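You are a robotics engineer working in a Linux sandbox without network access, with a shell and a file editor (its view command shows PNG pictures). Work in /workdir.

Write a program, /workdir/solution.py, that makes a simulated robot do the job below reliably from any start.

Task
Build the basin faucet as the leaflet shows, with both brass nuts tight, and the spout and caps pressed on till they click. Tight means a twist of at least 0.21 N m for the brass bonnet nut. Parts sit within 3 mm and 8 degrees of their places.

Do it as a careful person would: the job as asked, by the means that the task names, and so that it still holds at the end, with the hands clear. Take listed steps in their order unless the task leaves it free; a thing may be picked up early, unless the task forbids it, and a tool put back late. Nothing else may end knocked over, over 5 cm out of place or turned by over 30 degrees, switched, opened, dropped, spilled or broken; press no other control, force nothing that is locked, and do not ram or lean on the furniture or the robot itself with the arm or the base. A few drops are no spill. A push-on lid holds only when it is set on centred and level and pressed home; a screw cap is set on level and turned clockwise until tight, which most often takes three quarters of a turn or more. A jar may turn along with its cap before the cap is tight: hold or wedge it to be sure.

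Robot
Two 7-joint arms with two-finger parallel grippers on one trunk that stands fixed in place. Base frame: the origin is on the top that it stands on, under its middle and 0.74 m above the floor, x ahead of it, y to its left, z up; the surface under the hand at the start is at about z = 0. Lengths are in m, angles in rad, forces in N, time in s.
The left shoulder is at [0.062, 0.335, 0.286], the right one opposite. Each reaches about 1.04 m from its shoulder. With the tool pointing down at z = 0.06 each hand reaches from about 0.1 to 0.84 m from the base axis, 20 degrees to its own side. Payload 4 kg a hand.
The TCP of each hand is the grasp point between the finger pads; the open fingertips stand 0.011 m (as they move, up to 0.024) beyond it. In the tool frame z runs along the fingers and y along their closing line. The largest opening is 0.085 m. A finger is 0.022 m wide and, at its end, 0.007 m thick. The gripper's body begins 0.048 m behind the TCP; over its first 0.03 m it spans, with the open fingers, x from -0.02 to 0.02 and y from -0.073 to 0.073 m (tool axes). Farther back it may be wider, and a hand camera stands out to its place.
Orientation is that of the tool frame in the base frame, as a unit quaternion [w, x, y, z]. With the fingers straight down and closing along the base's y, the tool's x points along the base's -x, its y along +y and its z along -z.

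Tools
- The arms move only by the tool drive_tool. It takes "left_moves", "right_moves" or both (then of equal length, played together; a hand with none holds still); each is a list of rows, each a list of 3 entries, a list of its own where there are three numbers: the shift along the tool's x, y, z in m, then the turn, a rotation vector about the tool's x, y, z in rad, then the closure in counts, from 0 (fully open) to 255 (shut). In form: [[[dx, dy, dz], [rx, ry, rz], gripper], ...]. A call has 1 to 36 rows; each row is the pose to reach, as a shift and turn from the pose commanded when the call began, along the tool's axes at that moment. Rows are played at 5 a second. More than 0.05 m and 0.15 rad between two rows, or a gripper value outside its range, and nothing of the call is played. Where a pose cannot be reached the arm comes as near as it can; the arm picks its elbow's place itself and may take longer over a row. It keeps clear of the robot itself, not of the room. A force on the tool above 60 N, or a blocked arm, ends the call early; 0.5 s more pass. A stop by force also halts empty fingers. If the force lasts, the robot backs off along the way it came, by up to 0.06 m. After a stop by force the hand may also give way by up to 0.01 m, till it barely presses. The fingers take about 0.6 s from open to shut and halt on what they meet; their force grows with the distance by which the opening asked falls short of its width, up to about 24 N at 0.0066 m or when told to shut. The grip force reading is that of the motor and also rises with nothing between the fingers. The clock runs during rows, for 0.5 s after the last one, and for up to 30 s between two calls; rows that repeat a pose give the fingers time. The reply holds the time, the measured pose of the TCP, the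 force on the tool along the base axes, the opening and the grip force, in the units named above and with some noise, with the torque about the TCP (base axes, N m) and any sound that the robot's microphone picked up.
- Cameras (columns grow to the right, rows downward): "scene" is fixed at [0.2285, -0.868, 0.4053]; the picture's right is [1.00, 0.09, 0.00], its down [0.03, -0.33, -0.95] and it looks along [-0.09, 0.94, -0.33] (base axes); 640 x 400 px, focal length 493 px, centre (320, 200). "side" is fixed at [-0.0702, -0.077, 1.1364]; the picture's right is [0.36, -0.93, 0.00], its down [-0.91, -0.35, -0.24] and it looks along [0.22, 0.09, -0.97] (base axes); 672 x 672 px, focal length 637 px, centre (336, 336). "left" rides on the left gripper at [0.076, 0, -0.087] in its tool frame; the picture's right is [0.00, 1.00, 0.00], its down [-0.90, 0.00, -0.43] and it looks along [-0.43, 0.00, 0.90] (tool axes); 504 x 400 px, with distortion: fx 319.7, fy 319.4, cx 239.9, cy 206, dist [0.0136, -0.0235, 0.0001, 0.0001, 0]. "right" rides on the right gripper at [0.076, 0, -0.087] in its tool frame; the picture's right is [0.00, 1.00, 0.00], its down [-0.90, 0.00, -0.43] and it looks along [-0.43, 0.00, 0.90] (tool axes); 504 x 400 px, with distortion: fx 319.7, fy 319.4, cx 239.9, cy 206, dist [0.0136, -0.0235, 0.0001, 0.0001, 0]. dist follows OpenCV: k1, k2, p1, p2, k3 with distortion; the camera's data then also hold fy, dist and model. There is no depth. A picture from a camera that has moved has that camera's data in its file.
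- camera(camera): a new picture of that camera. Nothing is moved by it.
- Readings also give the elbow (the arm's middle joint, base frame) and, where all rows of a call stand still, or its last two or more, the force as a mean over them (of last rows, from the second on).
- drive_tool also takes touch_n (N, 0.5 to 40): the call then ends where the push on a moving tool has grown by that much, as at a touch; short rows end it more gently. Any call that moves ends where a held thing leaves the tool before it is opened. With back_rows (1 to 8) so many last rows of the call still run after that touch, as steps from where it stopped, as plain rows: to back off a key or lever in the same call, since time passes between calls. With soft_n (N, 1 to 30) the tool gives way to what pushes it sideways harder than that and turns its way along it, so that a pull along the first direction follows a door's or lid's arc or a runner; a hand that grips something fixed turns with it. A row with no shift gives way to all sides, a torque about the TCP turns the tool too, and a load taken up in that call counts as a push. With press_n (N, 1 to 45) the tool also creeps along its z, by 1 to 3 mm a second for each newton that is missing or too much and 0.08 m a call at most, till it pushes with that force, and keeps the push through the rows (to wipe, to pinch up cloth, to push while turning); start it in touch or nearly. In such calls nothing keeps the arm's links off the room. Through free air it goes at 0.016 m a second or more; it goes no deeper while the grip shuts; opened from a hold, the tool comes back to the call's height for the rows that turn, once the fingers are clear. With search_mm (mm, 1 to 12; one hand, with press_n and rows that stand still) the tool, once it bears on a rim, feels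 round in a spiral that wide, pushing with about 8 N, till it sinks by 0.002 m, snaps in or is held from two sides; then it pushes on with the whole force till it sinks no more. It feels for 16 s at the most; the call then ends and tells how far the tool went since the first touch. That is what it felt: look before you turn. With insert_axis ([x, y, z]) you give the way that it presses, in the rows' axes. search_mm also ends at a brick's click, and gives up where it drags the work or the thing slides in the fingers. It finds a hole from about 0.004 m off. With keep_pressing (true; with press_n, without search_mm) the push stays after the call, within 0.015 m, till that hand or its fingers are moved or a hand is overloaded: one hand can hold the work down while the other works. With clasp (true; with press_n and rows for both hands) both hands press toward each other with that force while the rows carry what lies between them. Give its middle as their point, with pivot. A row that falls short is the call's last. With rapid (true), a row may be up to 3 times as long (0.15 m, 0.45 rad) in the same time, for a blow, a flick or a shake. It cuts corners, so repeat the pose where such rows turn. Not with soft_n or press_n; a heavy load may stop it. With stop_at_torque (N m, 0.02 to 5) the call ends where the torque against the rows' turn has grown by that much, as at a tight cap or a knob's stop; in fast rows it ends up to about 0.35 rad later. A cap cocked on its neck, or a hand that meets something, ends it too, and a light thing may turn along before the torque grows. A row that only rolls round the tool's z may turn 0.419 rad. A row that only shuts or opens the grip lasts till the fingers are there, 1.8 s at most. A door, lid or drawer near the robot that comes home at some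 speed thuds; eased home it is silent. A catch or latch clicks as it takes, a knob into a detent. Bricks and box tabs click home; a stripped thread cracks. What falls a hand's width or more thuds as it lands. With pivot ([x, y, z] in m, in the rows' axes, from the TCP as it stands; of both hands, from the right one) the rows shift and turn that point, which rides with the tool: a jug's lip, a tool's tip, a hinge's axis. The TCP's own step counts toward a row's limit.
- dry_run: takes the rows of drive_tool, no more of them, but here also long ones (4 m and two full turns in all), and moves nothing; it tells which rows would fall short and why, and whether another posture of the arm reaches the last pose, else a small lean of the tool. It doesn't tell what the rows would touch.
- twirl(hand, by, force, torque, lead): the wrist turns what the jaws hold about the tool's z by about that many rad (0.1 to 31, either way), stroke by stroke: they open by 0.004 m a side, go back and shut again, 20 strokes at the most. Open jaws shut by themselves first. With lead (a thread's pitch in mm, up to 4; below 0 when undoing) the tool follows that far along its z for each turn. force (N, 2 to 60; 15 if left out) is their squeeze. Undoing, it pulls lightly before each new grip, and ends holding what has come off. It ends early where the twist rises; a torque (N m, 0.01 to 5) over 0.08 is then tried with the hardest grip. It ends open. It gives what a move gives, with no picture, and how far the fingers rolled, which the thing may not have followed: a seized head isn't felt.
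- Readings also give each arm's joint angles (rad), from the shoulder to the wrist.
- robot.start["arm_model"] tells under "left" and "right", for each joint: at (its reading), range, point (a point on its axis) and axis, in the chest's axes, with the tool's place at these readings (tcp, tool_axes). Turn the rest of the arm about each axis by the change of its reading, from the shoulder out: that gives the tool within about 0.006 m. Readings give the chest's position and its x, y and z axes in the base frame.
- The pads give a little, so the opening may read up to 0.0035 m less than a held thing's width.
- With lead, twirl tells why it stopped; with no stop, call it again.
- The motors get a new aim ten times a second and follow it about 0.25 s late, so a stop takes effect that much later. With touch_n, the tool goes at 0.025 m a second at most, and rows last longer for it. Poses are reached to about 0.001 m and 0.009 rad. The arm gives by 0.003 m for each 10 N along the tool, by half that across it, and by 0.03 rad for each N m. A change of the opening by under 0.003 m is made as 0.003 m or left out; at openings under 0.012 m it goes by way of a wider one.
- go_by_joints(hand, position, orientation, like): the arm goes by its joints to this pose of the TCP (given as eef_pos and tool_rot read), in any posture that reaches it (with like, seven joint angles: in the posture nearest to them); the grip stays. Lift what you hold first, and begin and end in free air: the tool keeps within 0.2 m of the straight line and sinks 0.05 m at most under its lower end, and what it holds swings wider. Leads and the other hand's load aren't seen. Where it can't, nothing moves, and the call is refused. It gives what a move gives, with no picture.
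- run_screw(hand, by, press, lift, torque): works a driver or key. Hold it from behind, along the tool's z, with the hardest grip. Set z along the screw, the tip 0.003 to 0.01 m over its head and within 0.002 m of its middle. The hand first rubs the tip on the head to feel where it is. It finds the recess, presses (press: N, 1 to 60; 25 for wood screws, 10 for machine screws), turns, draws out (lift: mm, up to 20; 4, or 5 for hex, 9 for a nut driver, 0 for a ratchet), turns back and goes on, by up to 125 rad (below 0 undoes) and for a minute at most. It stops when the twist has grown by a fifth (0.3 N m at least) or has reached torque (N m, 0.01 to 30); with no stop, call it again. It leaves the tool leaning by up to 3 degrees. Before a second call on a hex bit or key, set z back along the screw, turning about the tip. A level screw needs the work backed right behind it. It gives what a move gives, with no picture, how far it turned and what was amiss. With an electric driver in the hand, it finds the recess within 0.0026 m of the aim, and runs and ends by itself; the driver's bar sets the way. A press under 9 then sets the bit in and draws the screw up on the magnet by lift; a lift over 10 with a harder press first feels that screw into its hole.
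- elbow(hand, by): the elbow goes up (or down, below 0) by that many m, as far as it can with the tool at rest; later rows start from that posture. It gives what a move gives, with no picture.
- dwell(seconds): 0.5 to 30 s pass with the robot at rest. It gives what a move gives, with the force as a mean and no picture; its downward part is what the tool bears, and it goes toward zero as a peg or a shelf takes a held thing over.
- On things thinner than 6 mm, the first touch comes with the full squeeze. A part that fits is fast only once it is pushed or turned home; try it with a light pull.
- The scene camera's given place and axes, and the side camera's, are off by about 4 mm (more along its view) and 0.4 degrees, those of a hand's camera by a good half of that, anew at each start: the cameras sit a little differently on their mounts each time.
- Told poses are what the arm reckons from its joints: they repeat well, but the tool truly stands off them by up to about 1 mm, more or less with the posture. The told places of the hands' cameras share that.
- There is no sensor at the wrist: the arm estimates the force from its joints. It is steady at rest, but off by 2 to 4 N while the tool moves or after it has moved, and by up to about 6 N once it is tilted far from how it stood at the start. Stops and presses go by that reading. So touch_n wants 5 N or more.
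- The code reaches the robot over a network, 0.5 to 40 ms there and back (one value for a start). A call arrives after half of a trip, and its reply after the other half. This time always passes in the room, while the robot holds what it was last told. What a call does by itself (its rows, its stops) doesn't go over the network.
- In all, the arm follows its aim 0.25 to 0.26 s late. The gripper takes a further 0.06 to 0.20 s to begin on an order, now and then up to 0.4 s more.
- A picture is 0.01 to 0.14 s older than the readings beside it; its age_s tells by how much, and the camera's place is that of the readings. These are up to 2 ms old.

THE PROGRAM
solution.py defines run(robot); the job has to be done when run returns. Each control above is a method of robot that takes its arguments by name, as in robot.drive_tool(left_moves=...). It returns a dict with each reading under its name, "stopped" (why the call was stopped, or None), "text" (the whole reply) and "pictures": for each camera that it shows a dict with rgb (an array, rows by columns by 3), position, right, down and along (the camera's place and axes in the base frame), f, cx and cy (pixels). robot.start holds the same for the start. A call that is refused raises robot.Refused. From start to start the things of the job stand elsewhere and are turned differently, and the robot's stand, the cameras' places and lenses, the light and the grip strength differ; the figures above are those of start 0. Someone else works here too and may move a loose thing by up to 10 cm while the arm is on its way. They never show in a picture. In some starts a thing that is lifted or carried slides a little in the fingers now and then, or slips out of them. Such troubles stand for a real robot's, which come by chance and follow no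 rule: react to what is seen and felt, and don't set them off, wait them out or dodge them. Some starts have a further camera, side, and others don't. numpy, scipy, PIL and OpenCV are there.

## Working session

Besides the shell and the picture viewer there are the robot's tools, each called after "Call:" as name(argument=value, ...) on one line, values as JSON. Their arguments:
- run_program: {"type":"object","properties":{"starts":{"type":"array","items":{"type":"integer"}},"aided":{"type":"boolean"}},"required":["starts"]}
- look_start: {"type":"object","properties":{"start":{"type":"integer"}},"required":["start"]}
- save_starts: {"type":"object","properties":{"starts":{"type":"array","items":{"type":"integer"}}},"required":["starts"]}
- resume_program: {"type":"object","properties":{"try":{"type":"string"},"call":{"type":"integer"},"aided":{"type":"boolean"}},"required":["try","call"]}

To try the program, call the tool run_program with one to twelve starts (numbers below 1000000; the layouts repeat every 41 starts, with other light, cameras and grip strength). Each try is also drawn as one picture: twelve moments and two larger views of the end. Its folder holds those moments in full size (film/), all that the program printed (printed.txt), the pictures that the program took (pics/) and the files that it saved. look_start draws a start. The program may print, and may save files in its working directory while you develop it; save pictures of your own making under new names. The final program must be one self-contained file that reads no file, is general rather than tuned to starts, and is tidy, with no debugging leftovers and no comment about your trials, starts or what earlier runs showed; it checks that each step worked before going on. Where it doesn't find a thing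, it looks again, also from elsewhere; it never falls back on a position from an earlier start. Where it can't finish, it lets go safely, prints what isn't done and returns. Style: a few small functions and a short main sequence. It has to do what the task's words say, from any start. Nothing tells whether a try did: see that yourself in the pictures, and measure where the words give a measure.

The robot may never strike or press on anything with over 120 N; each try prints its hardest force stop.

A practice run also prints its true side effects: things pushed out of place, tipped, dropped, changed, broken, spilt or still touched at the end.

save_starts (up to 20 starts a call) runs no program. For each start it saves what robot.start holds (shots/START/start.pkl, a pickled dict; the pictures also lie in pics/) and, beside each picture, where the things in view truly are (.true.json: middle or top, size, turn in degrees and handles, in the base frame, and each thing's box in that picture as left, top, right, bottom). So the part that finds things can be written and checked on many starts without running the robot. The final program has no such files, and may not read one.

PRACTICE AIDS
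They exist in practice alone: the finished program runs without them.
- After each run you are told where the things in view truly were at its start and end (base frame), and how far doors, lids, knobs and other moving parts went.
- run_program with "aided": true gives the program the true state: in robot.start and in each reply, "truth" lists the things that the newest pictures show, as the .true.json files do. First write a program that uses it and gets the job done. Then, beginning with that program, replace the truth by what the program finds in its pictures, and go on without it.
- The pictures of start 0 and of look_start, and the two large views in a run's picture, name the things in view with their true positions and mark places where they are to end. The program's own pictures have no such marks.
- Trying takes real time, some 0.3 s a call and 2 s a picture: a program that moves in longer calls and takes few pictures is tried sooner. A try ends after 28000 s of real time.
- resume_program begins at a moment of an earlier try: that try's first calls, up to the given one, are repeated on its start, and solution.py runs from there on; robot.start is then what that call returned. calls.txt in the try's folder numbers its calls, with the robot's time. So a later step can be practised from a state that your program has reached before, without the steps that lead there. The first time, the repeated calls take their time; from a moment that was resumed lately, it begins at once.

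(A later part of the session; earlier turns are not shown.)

```bash
cd /workdir && ls && wc -l src/*.py && cat src/a_geometry.py src/b_things.py
```

```text
dev
out
pics
runs
shots
solution.py
src
src_v0
start0
tools
  187 src/a_geometry.py
  109 src/b_things.py
  111 src/c_arm.py
  206 src/d_vision.py
  163 src/e_finding.py
  176 src/f_planning.py
   77 src/g_bench.py
  235 src/h_job.py
 1264 total
"""Builds the basin faucet as its leaflet shows.

The hand cameras find the faucet body and its parts by matching solid models to edges and
colours. Each part is looked at before the grasp, in the fingers, and in its place.
"""
import contextlib
import copy
import functools
import itertools
from dataclasses import dataclass, replace

import cv2
import numpy as np
from scipy.optimize import linear_sum_assignment
from scipy.spatial.transform import Rotation

MM = 0.001
X, Y, Z = np.eye(3)


class Trouble(Exception):
    """A step did not work."""


# ---------------------------------------------------------------- poses (4 x 4 matrices)

def pose(place=(0, 0, 0), turn=(0, 0, 0)):
    T = np.eye(4)
    T[:3, :3] = cv2.Rodrigues(np.asarray(turn, float))[0]
    T[:3, 3] = place
    return T


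def poses(places, turns):
    T = np.tile(np.eye(4), (len(places), 1, 1))
    T[:, :3, :3], T[:, :3, 3] = Rotation.from_rotvec(turns).as_matrix(), places
    return T


def pose_of_axes(place, *axes):
    T = pose(place)
    T[:3, :3] = Rotation.from_matrix(np.column_stack(axes)).as_matrix()
    return T


def inverse(T):
    return np.linalg.inv(T)


def carry(T, points):
    return points @ T[:3, :3].T + T[:3, 3]


def shifted(T, by):
    return pose(by) @ T


def nudged(T, change):
    """T shifted by change[:3] and turned about its own origin by change[3:], in outer axes."""
    return pose(T[:3, 3] + change[:3], change[3:]) @ shifted(T, -T[:3, 3])


def turn_of(T):
    return Rotation.from_matrix(T[:3, :3]).as_rotvec()


def unit(v):
    return v / np.maximum(np.linalg.norm(v, axis=-1, keepdims=True), 1e-12)


def bearing(v):
    return np.arctan2(v[1], v[0])


def angle_between(a, b):
    return np.arccos(np.clip(unit(a) @ unit(b), -1, 1))


def wrapped(angle, period=2 * np.pi):
    return (angle + period / 2) % period - period / 2


def apart(a, b):
    """Level distance between two poses."""
    return np.linalg.norm(a[:2, 3] - b[:2, 3])


def alike(a, b, distance, angle):
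    return np.linalg.norm((a - b)[:3, 3]) < distance and np.linalg.norm(turn_of(inverse(a) @ b)) < angle


# ---------------------------------------------------------------- solid models (given in mm)

def line_points(a, b, step):
    n = int(np.clip(np.linalg.norm(b - a) / step, 1, 40))
    return a + (b - a) * ((np.arange(n) + 0.5) / n)[:, None], np.tile(unit(b - a), (n, 1))


def ring_points(radius, height, step):
    a = np.linspace(0, 2 * np.pi, int(np.clip(2 * np.pi * radius / step, 8, 64)), endpoint=False)
    return (np.column_stack([radius * np.cos(a), radius * np.sin(a), np.full_like(a, height)]),
            np.column_stack([-np.sin(a), np.cos(a), 0 * a]))


class Turned:
    """A solid of revolution with (radius, height) corners, from its foot up."""

    def __init__(self, paint, corners, bore=0.0, place=(0, 0, 0), turn=(0, 0, 0)):
        self.paint, self.bore = paint, bore * MM
        self.corners = np.array(corners) * MM
        self.frame = pose(np.array(place) * MM, turn)

    def holds(self, p, slack):
        r, (radii, heights) = np.hypot(p[..., 0], p[..., 1]), self.corners.T
        return ((p[..., 2] > heights[0] - slack) & (p[..., 2] < heights[-1] + slack)
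                & (r < np.interp(p[..., 2], heights, radii) + slack) & (r > self.bore - slack * (self.bore > 0)))

    def edges(self, eye, step):
        lines = [ring_points(r, z, step) for r, z in self.corners]
        if self.bore:
            lines += [ring_points(self.bore, z, step) for z in self.corners[[0, -1], 1]]
        for (r0, z0), (r1, z1) in zip(self.corners, self.corners[1:]):
            grazing = (r0 + (eye[2] - z0) * (r1 - r0) / (z1 - z0)) / (np.hypot(*eye[:2]) + 1e-9)
            if abs(grazing) < 1 and z1 - z0 > step:
                for a in bearing(eye) + np.array([-1, 1]) * np.arccos(grazing):
                    out = np.array([np.cos(a), np.sin(a), 0])
                    lines.append(line_points(r0 * out + z0 * Z, r1 * out + z1 * Z, step))
        return lines

    def skin(self, step):
        path = np.vstack([[self.bore, self.corners[0, 1]], self.corners, [self.bore, self.corners[-1, 1]]])
        for a, b in zip(path, path[1:]):
            for (r, z), (dr, dz) in zip(*line_points(a, b, step)):
                points, ways = ring_points(r, z, step)
                yield points, np.cross(ways, Z) * dz - Z * dr


class Block:
    """A box of the given length and width, between two heights."""

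    def __init__(self, paint, length, width, foot, top, place=(0, 0)):
        self.paint = paint
        self.half = np.array([length, width, top - foot]) * MM / 2
        self.frame = pose(np.array([*place, (foot + top) / 2]) * MM)
        self.vertices = np.array(list(itertools.product((-1, 1), repeat=3))) * self.half

    def holds(self, p, slack):
        return (np.abs(p) < self.half + slack).all(axis=-1)

    def edges(self, eye, step):
        return [line_points(a, b, step) for a, b in itertools.combinations(self.vertices, 2) if (a != b).sum() == 1]

    def skin(self, step):
        grids = [line_points(np.array([-h]), np.array([h]), step)[0][:, 0] for h in self.half]
        for k, sign in itertools.product(range(3), (-1, 1)):
            face = np.meshgrid(*grids[:k], sign * self.half[k], *grids[k + 1:])
            yield np.stack(face, axis=-1).reshape(-1, 3), np.tile(sign * np.eye(3)[k], (face[0].size, 1))


def placed(shape, T):
    solids = [copy.copy(s) for s in shape]
    for s in solids:
        s.frame = T @ s.frame
    return solids


def inside(shape, points, slack=0.0):
    return np.any([s.holds(carry(inverse(s.frame), points), slack) for s in shape], axis=0)


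def in_sight(shape, points, eye):
    along = np.geomspace(0.7 * MM, 0.12, 26)[:, None, None]
    return ~inside(shape, points + along * unit(eye - points), -0.15 * MM).any(axis=0)


def edges_of(shape, eye, step):
    """Points on the edges of a shape as seen from eye, and the edges' directions there."""
    lines = [(carry(s.frame, points), ways @ s.frame[:3, :3].T)
             for s in shape for points, ways in s.edges(carry(inverse(s.frame), eye), step)]
    return map(np.vstack, zip(*lines))


def skin_of(shape, step):
    """Points all over a shape, with their normals and paints."""
    patches = [(carry(s.frame, points), normals @ s.frame[:3, :3].T, [s.paint] * len(points))
               for s in shape for points, normals in s.skin(step)]
    return map(np.concatenate, zip(*patches))


# ---------------------------------------------------------------- the things (in mm)

HOT, COLD, POST, TUBE = (0, -80), (0, 80), (0, 0), (-39.2, 0)  # on the body, whose x points to the front
DOTS = [Turned(paint, [(6.95, 30.5), (6.95, 30.6)], 0, (-37, y, 0)) for paint, (_, y) in (("red", HOT), ("blue", COLD))]
BODY = [Block("black", 106.3, 258.9, 0, 18, (-8.55, 0)), Block("chrome", 80.4, 221.4, 18, 29.5, (-9.4, 0)),
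        *(Block("chrome", 22.6, 21.8, 0, 2.9, (-7.8, y)) for y in (-140.4, 140.4)),
        Turned("brass", [(8.3, 30), (8.3, 68.2)]), Turned("chrome", [(5.2, 30), (5.2, 52.3)], 3.8, (*TUBE, 0)),
        *(Turned("brass", [(12.55, 30), (12.55, 56.3)], 10.55, (*valve, 0)) for valve in (HOT, COLD)), *DOTS]
SIDEWAYS = [(0, np.pi / 2, 0), (0, -np.pi / 2, 0), (np.pi / 2, 0, 0), (-np.pi / 2, 0, 0)]
ROUND, SQUARE, DIAGONAL = range(0, 360, 15), range(0, 360, 90), range(45, 360, 90)


@dataclass(eq=False)
class Kind:
    """A kind of part: how it looks, how it is held, and how it goes onto the body."""
    name: str
    shape: list
    width: float = 0  # between the pads
    tips: float = 0  # height of the fingertips over its foot
    entry: float = 0  # height of its foot where it begins to go in,
    release: float = 0  # where it is let go,
    home: float = 0  # and where it ends
    slant: float = 24  # most degrees between its axis and the fingers as it goes in
    spins: range = ROUND  # degrees about its axis at which the pads hold it
    squeeze: float = 0  # opening asked to hold it


def cartridge(paint):
    shape = [Turned(paint, [(9.6, 0), (9.6, 18)]), Turned("brass", [(12.3, 18), (12.3, 21.5)]),
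             Turned(paint, [(7.8, 21.5), (7.8, 32)]), Block("brass", 7.9, 7.9, 32, 54),
             Turned("brass", [(2.9, 54), (2.9, 62)])]
    return Kind(paint + " cartridge", shape, 7.9, 36, 56, 38, 38, slant=8, spins=SQUARE)


def cap(paint):
    shape = [Turned("chrome", [(10.45, 0), (10.45, 9.8)]), Turned(paint, [(10.45, 9.8), (8.6, 13)])]
    return Kind(paint + " cap", shape, 20.9, 3, 100, 92, 92)


SEAT = Kind("seat", [Turned("black", [(9.5, 0), (9.5, 8)], 3.7)], 19, 4.5, 56, 53, 30, slant=8, squeeze=17.2)
CARTRIDGES, CAPS = [cartridge("red"), cartridge("blue")], [cap("red"), cap("blue")]
NUT = Kind("nut", [Turned("brass", [(16.45, 0), (16.45, 16.4), (15, 18)], 8.4)], 32.9, 5, 100, 50, 46)
COVER = Kind("cover", [Turned("chrome", [(22.8, 0), (22.8, 9.1), (20.9, 12.3), (20.9, 33.3), (13.85, 42)], 8.75)],
             41.8, 14, 100, 30, 30)
BUSHING = Kind("bushing", [Turned("white", [(13, 0), (13, 10)], 9)], 26, 3, 69, 30, 30)
COLLAR = Kind("collar", [Turned("chrome", [(22, 0), (22, 9), (16.1, 14)], 9.1)], 44, 3, 69, 30, 30)
SPOUT = Kind("spout", [Turned("chrome", [(15, 0), (14.1, 80), (10.6, 83.7)]),
                       Turned("chrome", [(8.45, 13), (8.45, 100)], 0, (0, 0, 72.6), (0, 1.6, 0)),
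                       Turned("chrome", [(11.3, 48.7), (11.3, 59.7), (8.45, 60), (8.45, 72)], 0, (102, 0, 0))],
             29, 54, 69, 48, 44, slant=16, spins=range(1))
HANDLE = Kind("handle", [Turned("chrome", [(9.9, 0), (9.9, 20)], 5),
                         *(Turned(paint, corners, 0, (0, 0, 12), turn) for turn in SIDEWAYS for paint, corners in (
                             ("chrome", [(3.1, 9.9), (3.1, 20)]),
                             ("white", [(3.6, 20), (5.2, 22), (5.2, 27.5), (3.6, 29.5)])))],
              30.5, 3, 100, 72, 72, slant=16, spins=DIAGONAL)
ROD = Kind("rod", [Turned("chrome", [(2.45, 0), (2.45, 96.4)]),
                   Turned("chrome", [(4, 96.4), (7.05, 99.6), (7.05, 110.7), (4.85, 113)])],
           14.1, 97, 52.7, 30, 30, slant=16)
RACK = Kind("rack", [Block("brass", 180, 45, 0, 10, (60, 0)), Turned("brass", [(7, 10), (7, 30)]),  # holds the rod
                     *(Turned("black", [(10.5, 10), (10.5, 10.3)], 0, (x, 0, 0)) for x in (60, 120))], spins=SQUARE)
STAND = Kind("stand", [Block("brass", 140, 51, 0, 8.7), Block("brass", 16, 16, 8.7, 71, (-21, 0)),
                       Turned("brass", [(7.2, 8.7), (7.2, 30.6)], 0, (48, 0, 0))], spins=SQUARE)
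BY_THE_SIDE = {kind: replace(kind, width=width, tips=tips, spins=ROUND)  # how to hold one for the other hand to take
               for kind, width, tips in [(SPOUT, 29.2, 25), (ROD, 4.9, 35), *((kind, 19.2, -5) for kind in CARTRIDGES)]}
STEPS = [*((kind, valve) for kinds in ([SEAT] * 2, CARTRIDGES, [NUT] * 2, [COVER] * 2)
           for kind, valve in zip(kinds, (HOT, COLD))),
         (BUSHING, POST), (COLLAR, POST), (SPOUT, POST), (HANDLE, HOT), (HANDLE, COLD),
         *zip(CAPS, (HOT, COLD)), (ROD, TUBE)]


@dataclass(eq=False)
class Part:
    kind: Kind
    pose: np.ndarray
    mark: float = 0  # how well it fits the pictures

    @property
    def solids(self):
        return placed(self.kind.shape, self.pose)


POLE = [Turned("", [(50, 0), (50, 150)]), Turned("", [(25, 150), (25, 1200)], 0, (-20, -10, 0))]
FULL_OPENING = 0.0852
HAND = [Block("", 42, 90, -80, -48), Turned("", [(46, -290), (46, -80)]), Block("", 40, 40, -107, -67, (76, 0)),
        Block("", 50, 100, -165, -115, (55, 0)), Block("", 25, 40, -105, -70, (-58, 0))]


def fingertip(opening):
    """How far the fingertips stand beyond the TCP."""
    return np.interp(opening / MM, [11.2, 25.2, 45.2, 65.2, 85.2], [24.45, 24.05, 21.95, 17.8, 11]) * MM


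def fingers(opening):
    w, tip = opening / MM / 2, fingertip(opening) / MM
    return [Block("", length, outer - inner, foot, top, (0, side * (inner + outer) / 2))
            for side in (-1, 1) for length, inner, outer, foot, top in (
                (22, w, w + 7, tip - 37.5, tip), (15, w + 7, w + 10, tip - 45, tip - 8),
                (15, w + 10, w + 14, tip - 45, tip - 24), (27, w + 2, w + 28, tip - 70, tip - 43),
                (27, w + 10, 58 + w / 2.8, -66, tip - 58))]


def pad_marks(opening):
    """The light face and the far edge of each pad, which a hand's camera always sees."""
    w, tip = opening / MM / 2, fingertip(opening) / MM
    return [mark for side in (-1, 1) for mark in (
        Block("chrome", 0.01, 5.07, tip - 37.56, tip - 3.87, (10.87, side * (w + 3.97))),
        Block("black", 0.01, 0.01, tip - 34, tip - 6, (-11.08, side * w)))]
```

```bash
cd /workdir && cat src/c_arm.py src/d_vision.py
```

```text
# ---------------------------------------------------------------- arms

class Arm:
    """One arm with its gripper and its camera."""

    def __init__(self, robot, side):
        self.robot, self.side, self.closure, self.clicked = robot, side, 0, False
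        self.load = None  # the part in the fingers, with its pose in the tool frame
        start, model = robot.start, robot.start["arm_model"][side]
        chest = pose_of_axes(start["chest position"], *start["chest axes"])
        self.at, self.limits = np.array(model["at"]), np.array(model["range"])
        self.pivots = carry(chest, np.array(model["point"]))
        self.axes = unit(np.array(model["axis"])) @ chest[:3, :3].T
        self.tool_at = chest @ pose_of_axes(model["tcp"], *model["tool_axes"])
        self.upright, joints = self.chain(np.zeros(7))
        self.shoulder = np.array([*joints[0, :2], joints[1, 2]])
        self.lengths = np.diff([*joints[1::2, 2], self.upright[2, 3]])
        self.signs = np.array([np.sign((turn_of(self.chain(step)[0] @ inverse(self.upright))).sum())
                               for step in 0.1 * np.eye(7)])
        self.mirror = np.array([1, np.sign(self.shoulder[1]), 1])
        self.rest = self.chain(np.array([-0.15 * self.mirror[1], -0.1, 0, 0.7, 0, 1.1, 0]) * self.signs)[0]
        self.foot = [Turned("", [(50, 0), (50, 350)], 0, self.shoulder * (1, 1, 0) / MM)]
        self.read(start)
        self.told_mount = inverse(self.tool) @ camera_pose(start["pictures"][side])
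        self.mount, self.table_tint = self.told_mount, np.array([-0.14, -0.19, 4.9], np.float32)

    def read(self, reply):
        w, x, y, z = reply[self.side + "_tool_rot"]
        self.tool = pose(reply[self.side + "_eef_pos"], Rotation.from_quat([x, y, z, w]).as_rotvec())
        self.angles = np.array(reply[self.side + "_joint angles"])
        self.opening = reply[self.side + "_opening"]
        self.clicked |= "heard: snap" in reply.get("text", "")
        return reply

    def chain(self, angles):
        """The tool's pose and the places of the joints."""
        T, joints = np.eye(4), []
        for pivot, axis, angle in zip(self.pivots, self.axes, angles - self.at):
            joints.append(carry(T, pivot))
            T = T @ pose(pivot, axis * angle) @ pose(-pivot)
        return T @ self.tool_at, np.array(joints)

    def posture(self, tool):
        """Joint angles with the elbow on top that give this pose, or None."""
        upper, lower, hand = self.lengths
        wrist = tool[:3, 3] - hand * tool[:3, 2] - self.shoulder
        aside = self.upright[1, 3] - self.shoulder[1]
        out = np.sqrt(max(wrist[:2] @ wrist[:2] - aside ** 2, 1e-6))
        cosine = (out ** 2 + wrist[2] ** 2 - upper ** 2 - lower ** 2) / (2 * upper * lower)
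        if abs(cosine) > 0.98:
            return None
        heading, bend = bearing(wrist) - np.arctan2(aside, out), np.arccos(cosine)
        lean = np.arctan2(out, wrist[2]) - np.arctan2(lower * np.sin(bend), upper + lower * np.cos(bend))
        R = (inverse(pose(turn=heading * Z) @ pose(turn=(lean + bend) * Y)) @ tool)[:3, :3] @ self.upright[:3, :3].T
        roll, pitch, spin = bearing(R[:, 2]), np.arccos(np.clip(R[2, 2], -1, 1)), np.arctan2(R[2, 1], -R[2, 0])
        if abs(roll) > 2:
            roll, pitch, spin = roll + np.pi, -pitch, spin + np.pi
        angles = wrapped(np.array([heading, lean, 0, bend, roll, pitch, spin])) * self.signs
        return angles if self.leeway(angles) > 0.04 else None

    def leeway(self, angles):
        return np.minimum(angles - self.limits[:, 0], self.limits[:, 1] - angles).min()

    def swing(self, tool, angles):
        """Goes to a pose by the joints."""
        x, y, z, w = Rotation.from_matrix(tool[:3, :3]).as_quat()
        self.read(self.robot.go_by_joints(hand=self.side, position=tool[:3, 3].tolist(),
                                          orientation=[w, x, y, z], like=angles.tolist()))

    def drive(self, rows, **options):
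        return self.read(self.robot.drive_tool(**{self.side + "_moves": rows}, **options))

    def move(self, tool, step=0.03, twist=0.12, **options):
        """Goes straight to a pose, by so many m and rad a row."""
        change = inverse(self.tool) @ tool
        shift, turn = change[:3, 3], turn_of(change)
        count = min(int(max(np.linalg.norm(shift) / step, np.linalg.norm(turn) / twist)) + 1, 36)
        return self.drive([[(shift * k).tolist(), (turn * k).tolist(), self.closure]
                           for k in np.arange(1, count + 1) / count], **options)

    def stay(self, rows, **options):
        return self.drive([[[0, 0, 0], [0, 0, 0], self.closure]] * rows, **options)

    def reach(self, tool, **options):
        """Goes straight to a pose, and makes sure that it got there."""
        self.move(tool, **options)
        if np.linalg.norm((self.tool - tool)[:3, 3]) > 3 * MM:
            raise Trouble(f"the {self.side} hand stopped short")

    def pushing(self, force):
        """The options of a move that pushes straight down."""
        return {"press_n": force, "insert_axis": (-self.tool[2, :3]).tolist()}

    def set_fingers(self, opening):
        closure, self.closure = self.closure, int(np.clip(round((FULL_OPENING - opening) * 3000), 0, 255))
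        if closure != self.closure:
            self.stay(1)
            self.stay(2)

    def look(self):
        self.read(self.robot.dwell(seconds=0.5))
        picture = self.robot.camera(camera=self.side)["pictures"][self.side]
        return View(picture, camera_pose(picture) @ inverse(self.told_mount), self)

    def aimed(self, eye, target, right):
        """The pose of the tool in which its camera looks from eye at target."""
        along = unit(np.subtract(target, eye))
        down = unit(np.cross(along, right))
        return pose_of_axes(eye, np.cross(down, along), down, along) @ inverse(self.mount)


# ---------------------------------------------------------------- pictures

PAINTS = ["table", "chrome", "mirror", "black", "white", "red", "blue", "brass"]
GROUNDS = {"table": 1, "brass": 0.8, "black": 0.7, "chrome": 0.6}  # what a thing may be seen against; wood counts as brass


def camera_pose(picture):
    return pose_of_axes(picture["position"], picture["right"], picture["down"], picture["along"])


def ramp(value, zero, one):
    return np.clip((value - zero) / (one - zero), 0, 1)


def tints(rgb):
    """Redness, blueness and lightness of each pixel."""
    r, g, b = cv2.split(np.log(cv2.GaussianBlur(rgb.astype(np.float32), (0, 0), 0.45) + 10))
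    return np.dstack([r - g, b - g, (r + g + b) / 3])


def paint_shares(tint, glare):
    """How well each pixel fits each of PAINTS, from its tints measured against the table's."""
    red, blue, light = cv2.split(tint)
    table = ramp(np.hypot(red, blue), 0.1, 0.055) * ramp(light, -1.1, -0.8)
    grey = ramp(red, 0.05, 0.09) * ramp(red, 0.33, 0.25) * ramp(abs(blue - 0.07), 0.22, 0.13)
    reddish = ramp(red + 0.7 * np.minimum(blue, 0), 0.25, 0.4)
    brass = np.maximum(ramp(blue, -0.08, -0.22), ramp(red, 0.27, 0.35) * ramp(blue, 0, -0.07)) * (1 - reddish)
    black = ramp(light, -0.4, -0.7) * ramp(np.hypot(red - 0.2, blue), 0.45, 0.3)
    return np.dstack([table, grey, np.maximum(grey, table), black, grey * ramp(light, 0, 0.2), reddish,
                      ramp(blue - red, 0.04, 0.2) * ramp(blue, 0.08, 0.16), np.maximum(brass, 0.8 * glare)])


def edge_field(rgb):
    """The cosine and sine of twice the direction of the edge at each pixel, by its strength."""
    image = cv2.GaussianBlur(rgb.astype(np.float32), (0, 0), 0.7)
    dx, dy = (cv2.Sobel(image, -1, *order, scale=1 / 8) for order in ((1, 0), (0, 1)))
    field = np.dstack([(dx * dx - dy * dy).sum(axis=2), (2 * dx * dy).sum(axis=2)])
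    energy = (dx * dx + dy * dy).sum(axis=2, keepdims=True)
    return field / (energy + 0.6 * cv2.GaussianBlur(energy, (0, 0), 2.5)[..., None] + 20)


class View:
    """A picture from a hand's camera, with its paints and edges."""

    def __init__(self, picture, tool, arm):
        self.arm, self.tool, self.opening = arm, tool, arm.opening
        self.lens = np.array([[picture["f"], 0, picture["cx"]],
                              [0, picture.get("fy", picture["f"]), picture["cy"]], [0, 0, 1]])
        self.size = picture["rgb"].shape[1::-1]
        maps = cv2.initUndistortRectifyMap(self.lens, np.array(picture.get("dist", [0] * 5), float), None,
                                           self.lens, self.size, cv2.CV_32FC1)
        self.rgb = cv2.remap(picture["rgb"], *maps, cv2.INTER_CUBIC, borderMode=cv2.BORDER_REPLICATE)
        tint = tints(self.rgb)
        green = (tint[..., :2] < -0.05).all(axis=2) & (tint[..., 2] > 4)
        if green.mean() > 0.04:
            arm.table_tint = np.median(tint[green], axis=0)
        self.paints = (paint_shares(tint - arm.table_tint, ramp(self.rgb[..., 0] / 255, 0.92, 0.98)) * 255).astype(np.uint8)
        self.edges = edge_field(self.rgb).astype(np.float16)
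        self.clear = ~self.silhouette(placed(fingers(self.opening), tool), 5)
        self.clear[[0, 1, -2, -1]] = self.clear[:, [0, 1, -2, -1]] = False

    @property
    def camera(self):
        return self.tool @ self.arm.mount

    def pixels(self, points):
        p = carry(inverse(self.camera), points) @ self.lens.T
        return p[..., :2] / np.maximum(p[..., 2:], 1e-3)

    def cells(self, points):
        """Rows and columns of the points in the picture, or of its nearest border."""
        pixels = np.rint(np.clip(self.pixels(points), 0, np.subtract(self.size, 1))).astype(int)
        return pixels[..., 1], pixels[..., 0]

    def silhouette(self, shape, grow):
        mask = np.zeros(self.size[::-1], np.uint8)
        for solid in shape:
            pixels = self.pixels(next(edges_of([solid], self.camera[:3, 3], 2 * MM)))
            cv2.fillConvexPoly(mask, cv2.convexHull(np.rint(pixels.clip(-4000, 4000)).astype(np.int32)), 1)
        return cv2.dilate(mask, np.ones((2 * grow + 1,) * 2, np.uint8)) > 0

    def edge_gaps(self, pixels, normals, reach):
        """How far the likeliest edge lies from each pixel along its normal, and its worth."""
        steps = np.arange(-reach - 1, reach + 1.1, 0.25)
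        line = (pixels[:, None] + steps[:, None] * normals[:, None]).astype(np.float32)
        image = cv2.GaussianBlur(self.rgb.astype(np.float32), (0, 0), 0.6)
        profile = cv2.remap(image, line, None, cv2.INTER_CUBIC, borderMode=cv2.BORDER_REPLICATE)
        slope = np.linalg.norm(profile[:, 4:] - profile[:, :-4], axis=2)
        before, at, after, steps = slope[:, :-2], slope[:, 1:-1], slope[:, 2:], steps[3:-3]
        liking = np.sqrt(at) * np.exp(-(steps / reach) ** 2) * (at >= before) * (at >= after)
        best = np.arange(len(pixels)), liking.argmax(axis=1)
        gaps = steps[best[1]] + 0.125 * ((before - after) / np.minimum(before - 2 * at + after, -1e-6))[best]
        return gaps, (liking[best] > 0) * at[best] ** 2 / (at[best] ** 2 + 100)


# ---------------------------------------------------------------- matching models to pictures

class Sight:
    """What should show of a shape in one view: edges, paints, and the table around it."""

    def __init__(self, view, shape, screens=(), held=False):
        self.view, eye = view, view.camera[:3, 3]
        pixel = np.linalg.norm(shape[0].frame[:3, 3] - eye) / view.lens[0, 0]
        self.screens = [*shape, *screens, *(placed(fingers(view.opening), view.tool) if held else [])]
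        self.held = held
        points, ways = edges_of(shape, eye, max(1.5 * pixel, 1.2 * MM))
        seen = self.showing(points)
        self.rim, ways = points[seen], ways[seen]
        self.normals = unit(view.pixels(self.rim + 1e-4 * ways) - view.pixels(self.rim)) @ [[0, 1], [-1, 0]]
        step = max(1.5 * pixel, 2 * MM, np.ptp(points, axis=0).max() / 30)
        skin, normals, paints = skin_of(shape, step)
        facing = (normals * unit(eye - skin)).sum(axis=1)
        seen = facing > 0.15
        self.share = view.clear[view.cells(skin[seen])].mean()
        seen[seen] = self.showing(skin[seen])
        mirrors_table = (2 * facing * normals[:, 2] - unit(eye - skin)[:, 2] < 0.1) & (paints == "chrome")
        self.skin, weights = skin[seen], (facing * np.where(mirrors_table, 0.2, 1))[seen]
        self.paints = [PAINTS.index(paint) for paint in np.where(mirrors_table, "mirror", paints)[seen]]
        self.weights = weights[:, None] * (paints[seen, None] == np.unique(paints))
        out = unit(np.cross(ways, eye - self.rim)) * (2 * MM + 2 * pixel)
        around = np.vstack([self.rim[::2] + out[::2], self.rim[::2] - out[::2]])
        self.grounds = np.array([GROUNDS.get(paint, 0) * (paint not in paints) for paint in PAINTS]) / 255
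        self.around = around[(view.clear & ~view.silhouette(shape, 1))[view.cells(around)]]

    def showing(self, points):
        rows, columns = self.view.cells(points)
        seen = (rows < self.view.size[1] - 2) if self.held else self.view.clear[rows, columns]
        seen[seen] = in_sight(self.screens, points[seen], self.view.camera[:3, 3])
        return seen

    def rate(self, moves):
        """How well edges, paints and surroundings fit after each of the moves (poses)."""
        def cells(points):
            return self.view.cells(points @ moves[:, :3, :3].transpose(0, 2, 1) + moves[:, None, :3, 3])
        nx, ny = self.normals.T
        edges = self.view.edges[cells(self.rim)] * np.column_stack([nx * nx - ny * ny, 2 * nx * ny])
        areas = self.weights.sum(axis=0) + 0.5
        paints = self.view.paints[(*cells(self.skin), self.paints)] @ self.weights / 255 / areas
        paints = np.exp(np.log(paints + 0.01) @ np.sqrt(areas) / np.sqrt(areas).sum())
        around = (self.view.paints[cells(self.around)] * self.grounds).max(axis=2).sum(axis=1)
        return np.column_stack([edges.sum(axis=(1, 2)) / (len(self.rim) + 1), paints, around / (len(self.around) + 0.5)])


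def adjust(sights, moves, count, reaches=(4, 3, 2, 1.5, 1.5)):
    """The amounts, each likely within 1, whose moves(amounts) lay each sight's edges on the picture's."""
    amounts = np.zeros(count)
    for reach in reaches:
        weight, pull = np.eye(count), -amounts
        for sight, now, *tries in zip(sights, *(moves(amounts + d) for d in [0, *np.eye(count) / 100])):
            if len(sight.rim):
                pixels = sight.view.pixels(carry(now, sight.rim))
                gaps, worth = sight.view.edge_gaps(pixels, sight.normals, reach)
                slopes = 100 * np.array([((sight.view.pixels(carry(move, sight.rim)) - pixels) * sight.normals)
                                         .sum(axis=1) for move in tries])
                worth = worth / (1 + (gaps / (0.35 * reach)) ** 2) ** 2
                weight, pull = weight + slopes * worth @ slopes.T, pull + slopes * worth @ gaps
        amounts = amounts + np.linalg.solve(weight, pull)
    return amounts


def play(shift, turn, axes=np.eye(4)):
    """Likely errors of a pose along (mm) and about (degrees) three axes, one to a row."""
    return np.diag([*np.multiply(shift, MM), *np.radians(turn)]) @ np.kron(np.eye(2), axes[:3, :3].T)


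def refine(views, shape, T, slack, reaches=(4, 3, 2, 1.5, 1.5), **sight):
    """The pose near T at which a shape's edges fit best."""
    sights = [Sight(view, placed(shape, T), **sight) for view in views]
    amounts = adjust(sights, lambda a: [nudged(T, a @ slack) @ inverse(T)] * len(sights), 6, reaches)
    return nudged(T, amounts @ slack)


def calibrate_on_fingers(arm, views):
    """Shifts the camera on its mount till the pads show where they are."""
    across = np.arange(-7.8, 7.9, 0.6) * MM
    shifts = np.array(list(itertools.product(across, across, np.arange(-11, 11.1) * MM)))
    moves, fit = poses(shifts, 0 * shifts), 0
    for view in {round(view.opening, 2): view for view in views}.values():
        sight = Sight(view, placed(pad_marks(view.opening), view.tool), held=True)
        fit += np.hstack([sight.rate(view.tool @ some @ inverse(view.tool))[:, 0] for some in np.array_split(moves, 30)])
    arm.mount = inverse(moves[fit.argmax()]) @ arm.mount
    return fit.max()


def calibrate(arms, views, body):
    """Fits both cameras' mounts and the body's pose to the pads and the body in all views."""
    pads = [Sight(view, placed(pad_marks(view.opening), view.tool), held=True) for view in views]
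    bodies = [Sight(view, placed(BODY, body)) for view in views]
    slack = {arm: play((2,) * 3, (0.3,) * 3) for arm in arms}
    lay = play((5, 5, 0.3), (0.02, 0.02, 1))

    def fitted(amounts):
        mounts = {arm: arm.mount @ nudged(np.eye(4), a @ slack[arm]) for arm, a in zip(arms, amounts.reshape(3, 6))}
        return mounts, nudged(body, amounts[12:] @ lay)

    def moves(amounts):
        mounts, found = fitted(amounts)
        seeming = [view.camera @ inverse(view.tool @ mounts[view.arm]) for view in views]
        return seeming + [move @ found @ inverse(body) for move in seeming]

    mounts, found = fitted(adjust(pads + bodies, moves, 18, (4, 4, 3, 3, 2, 2, 1.5, 1.5)))
    for arm in arms:
        arm.mount = mounts[arm]
    return found
```

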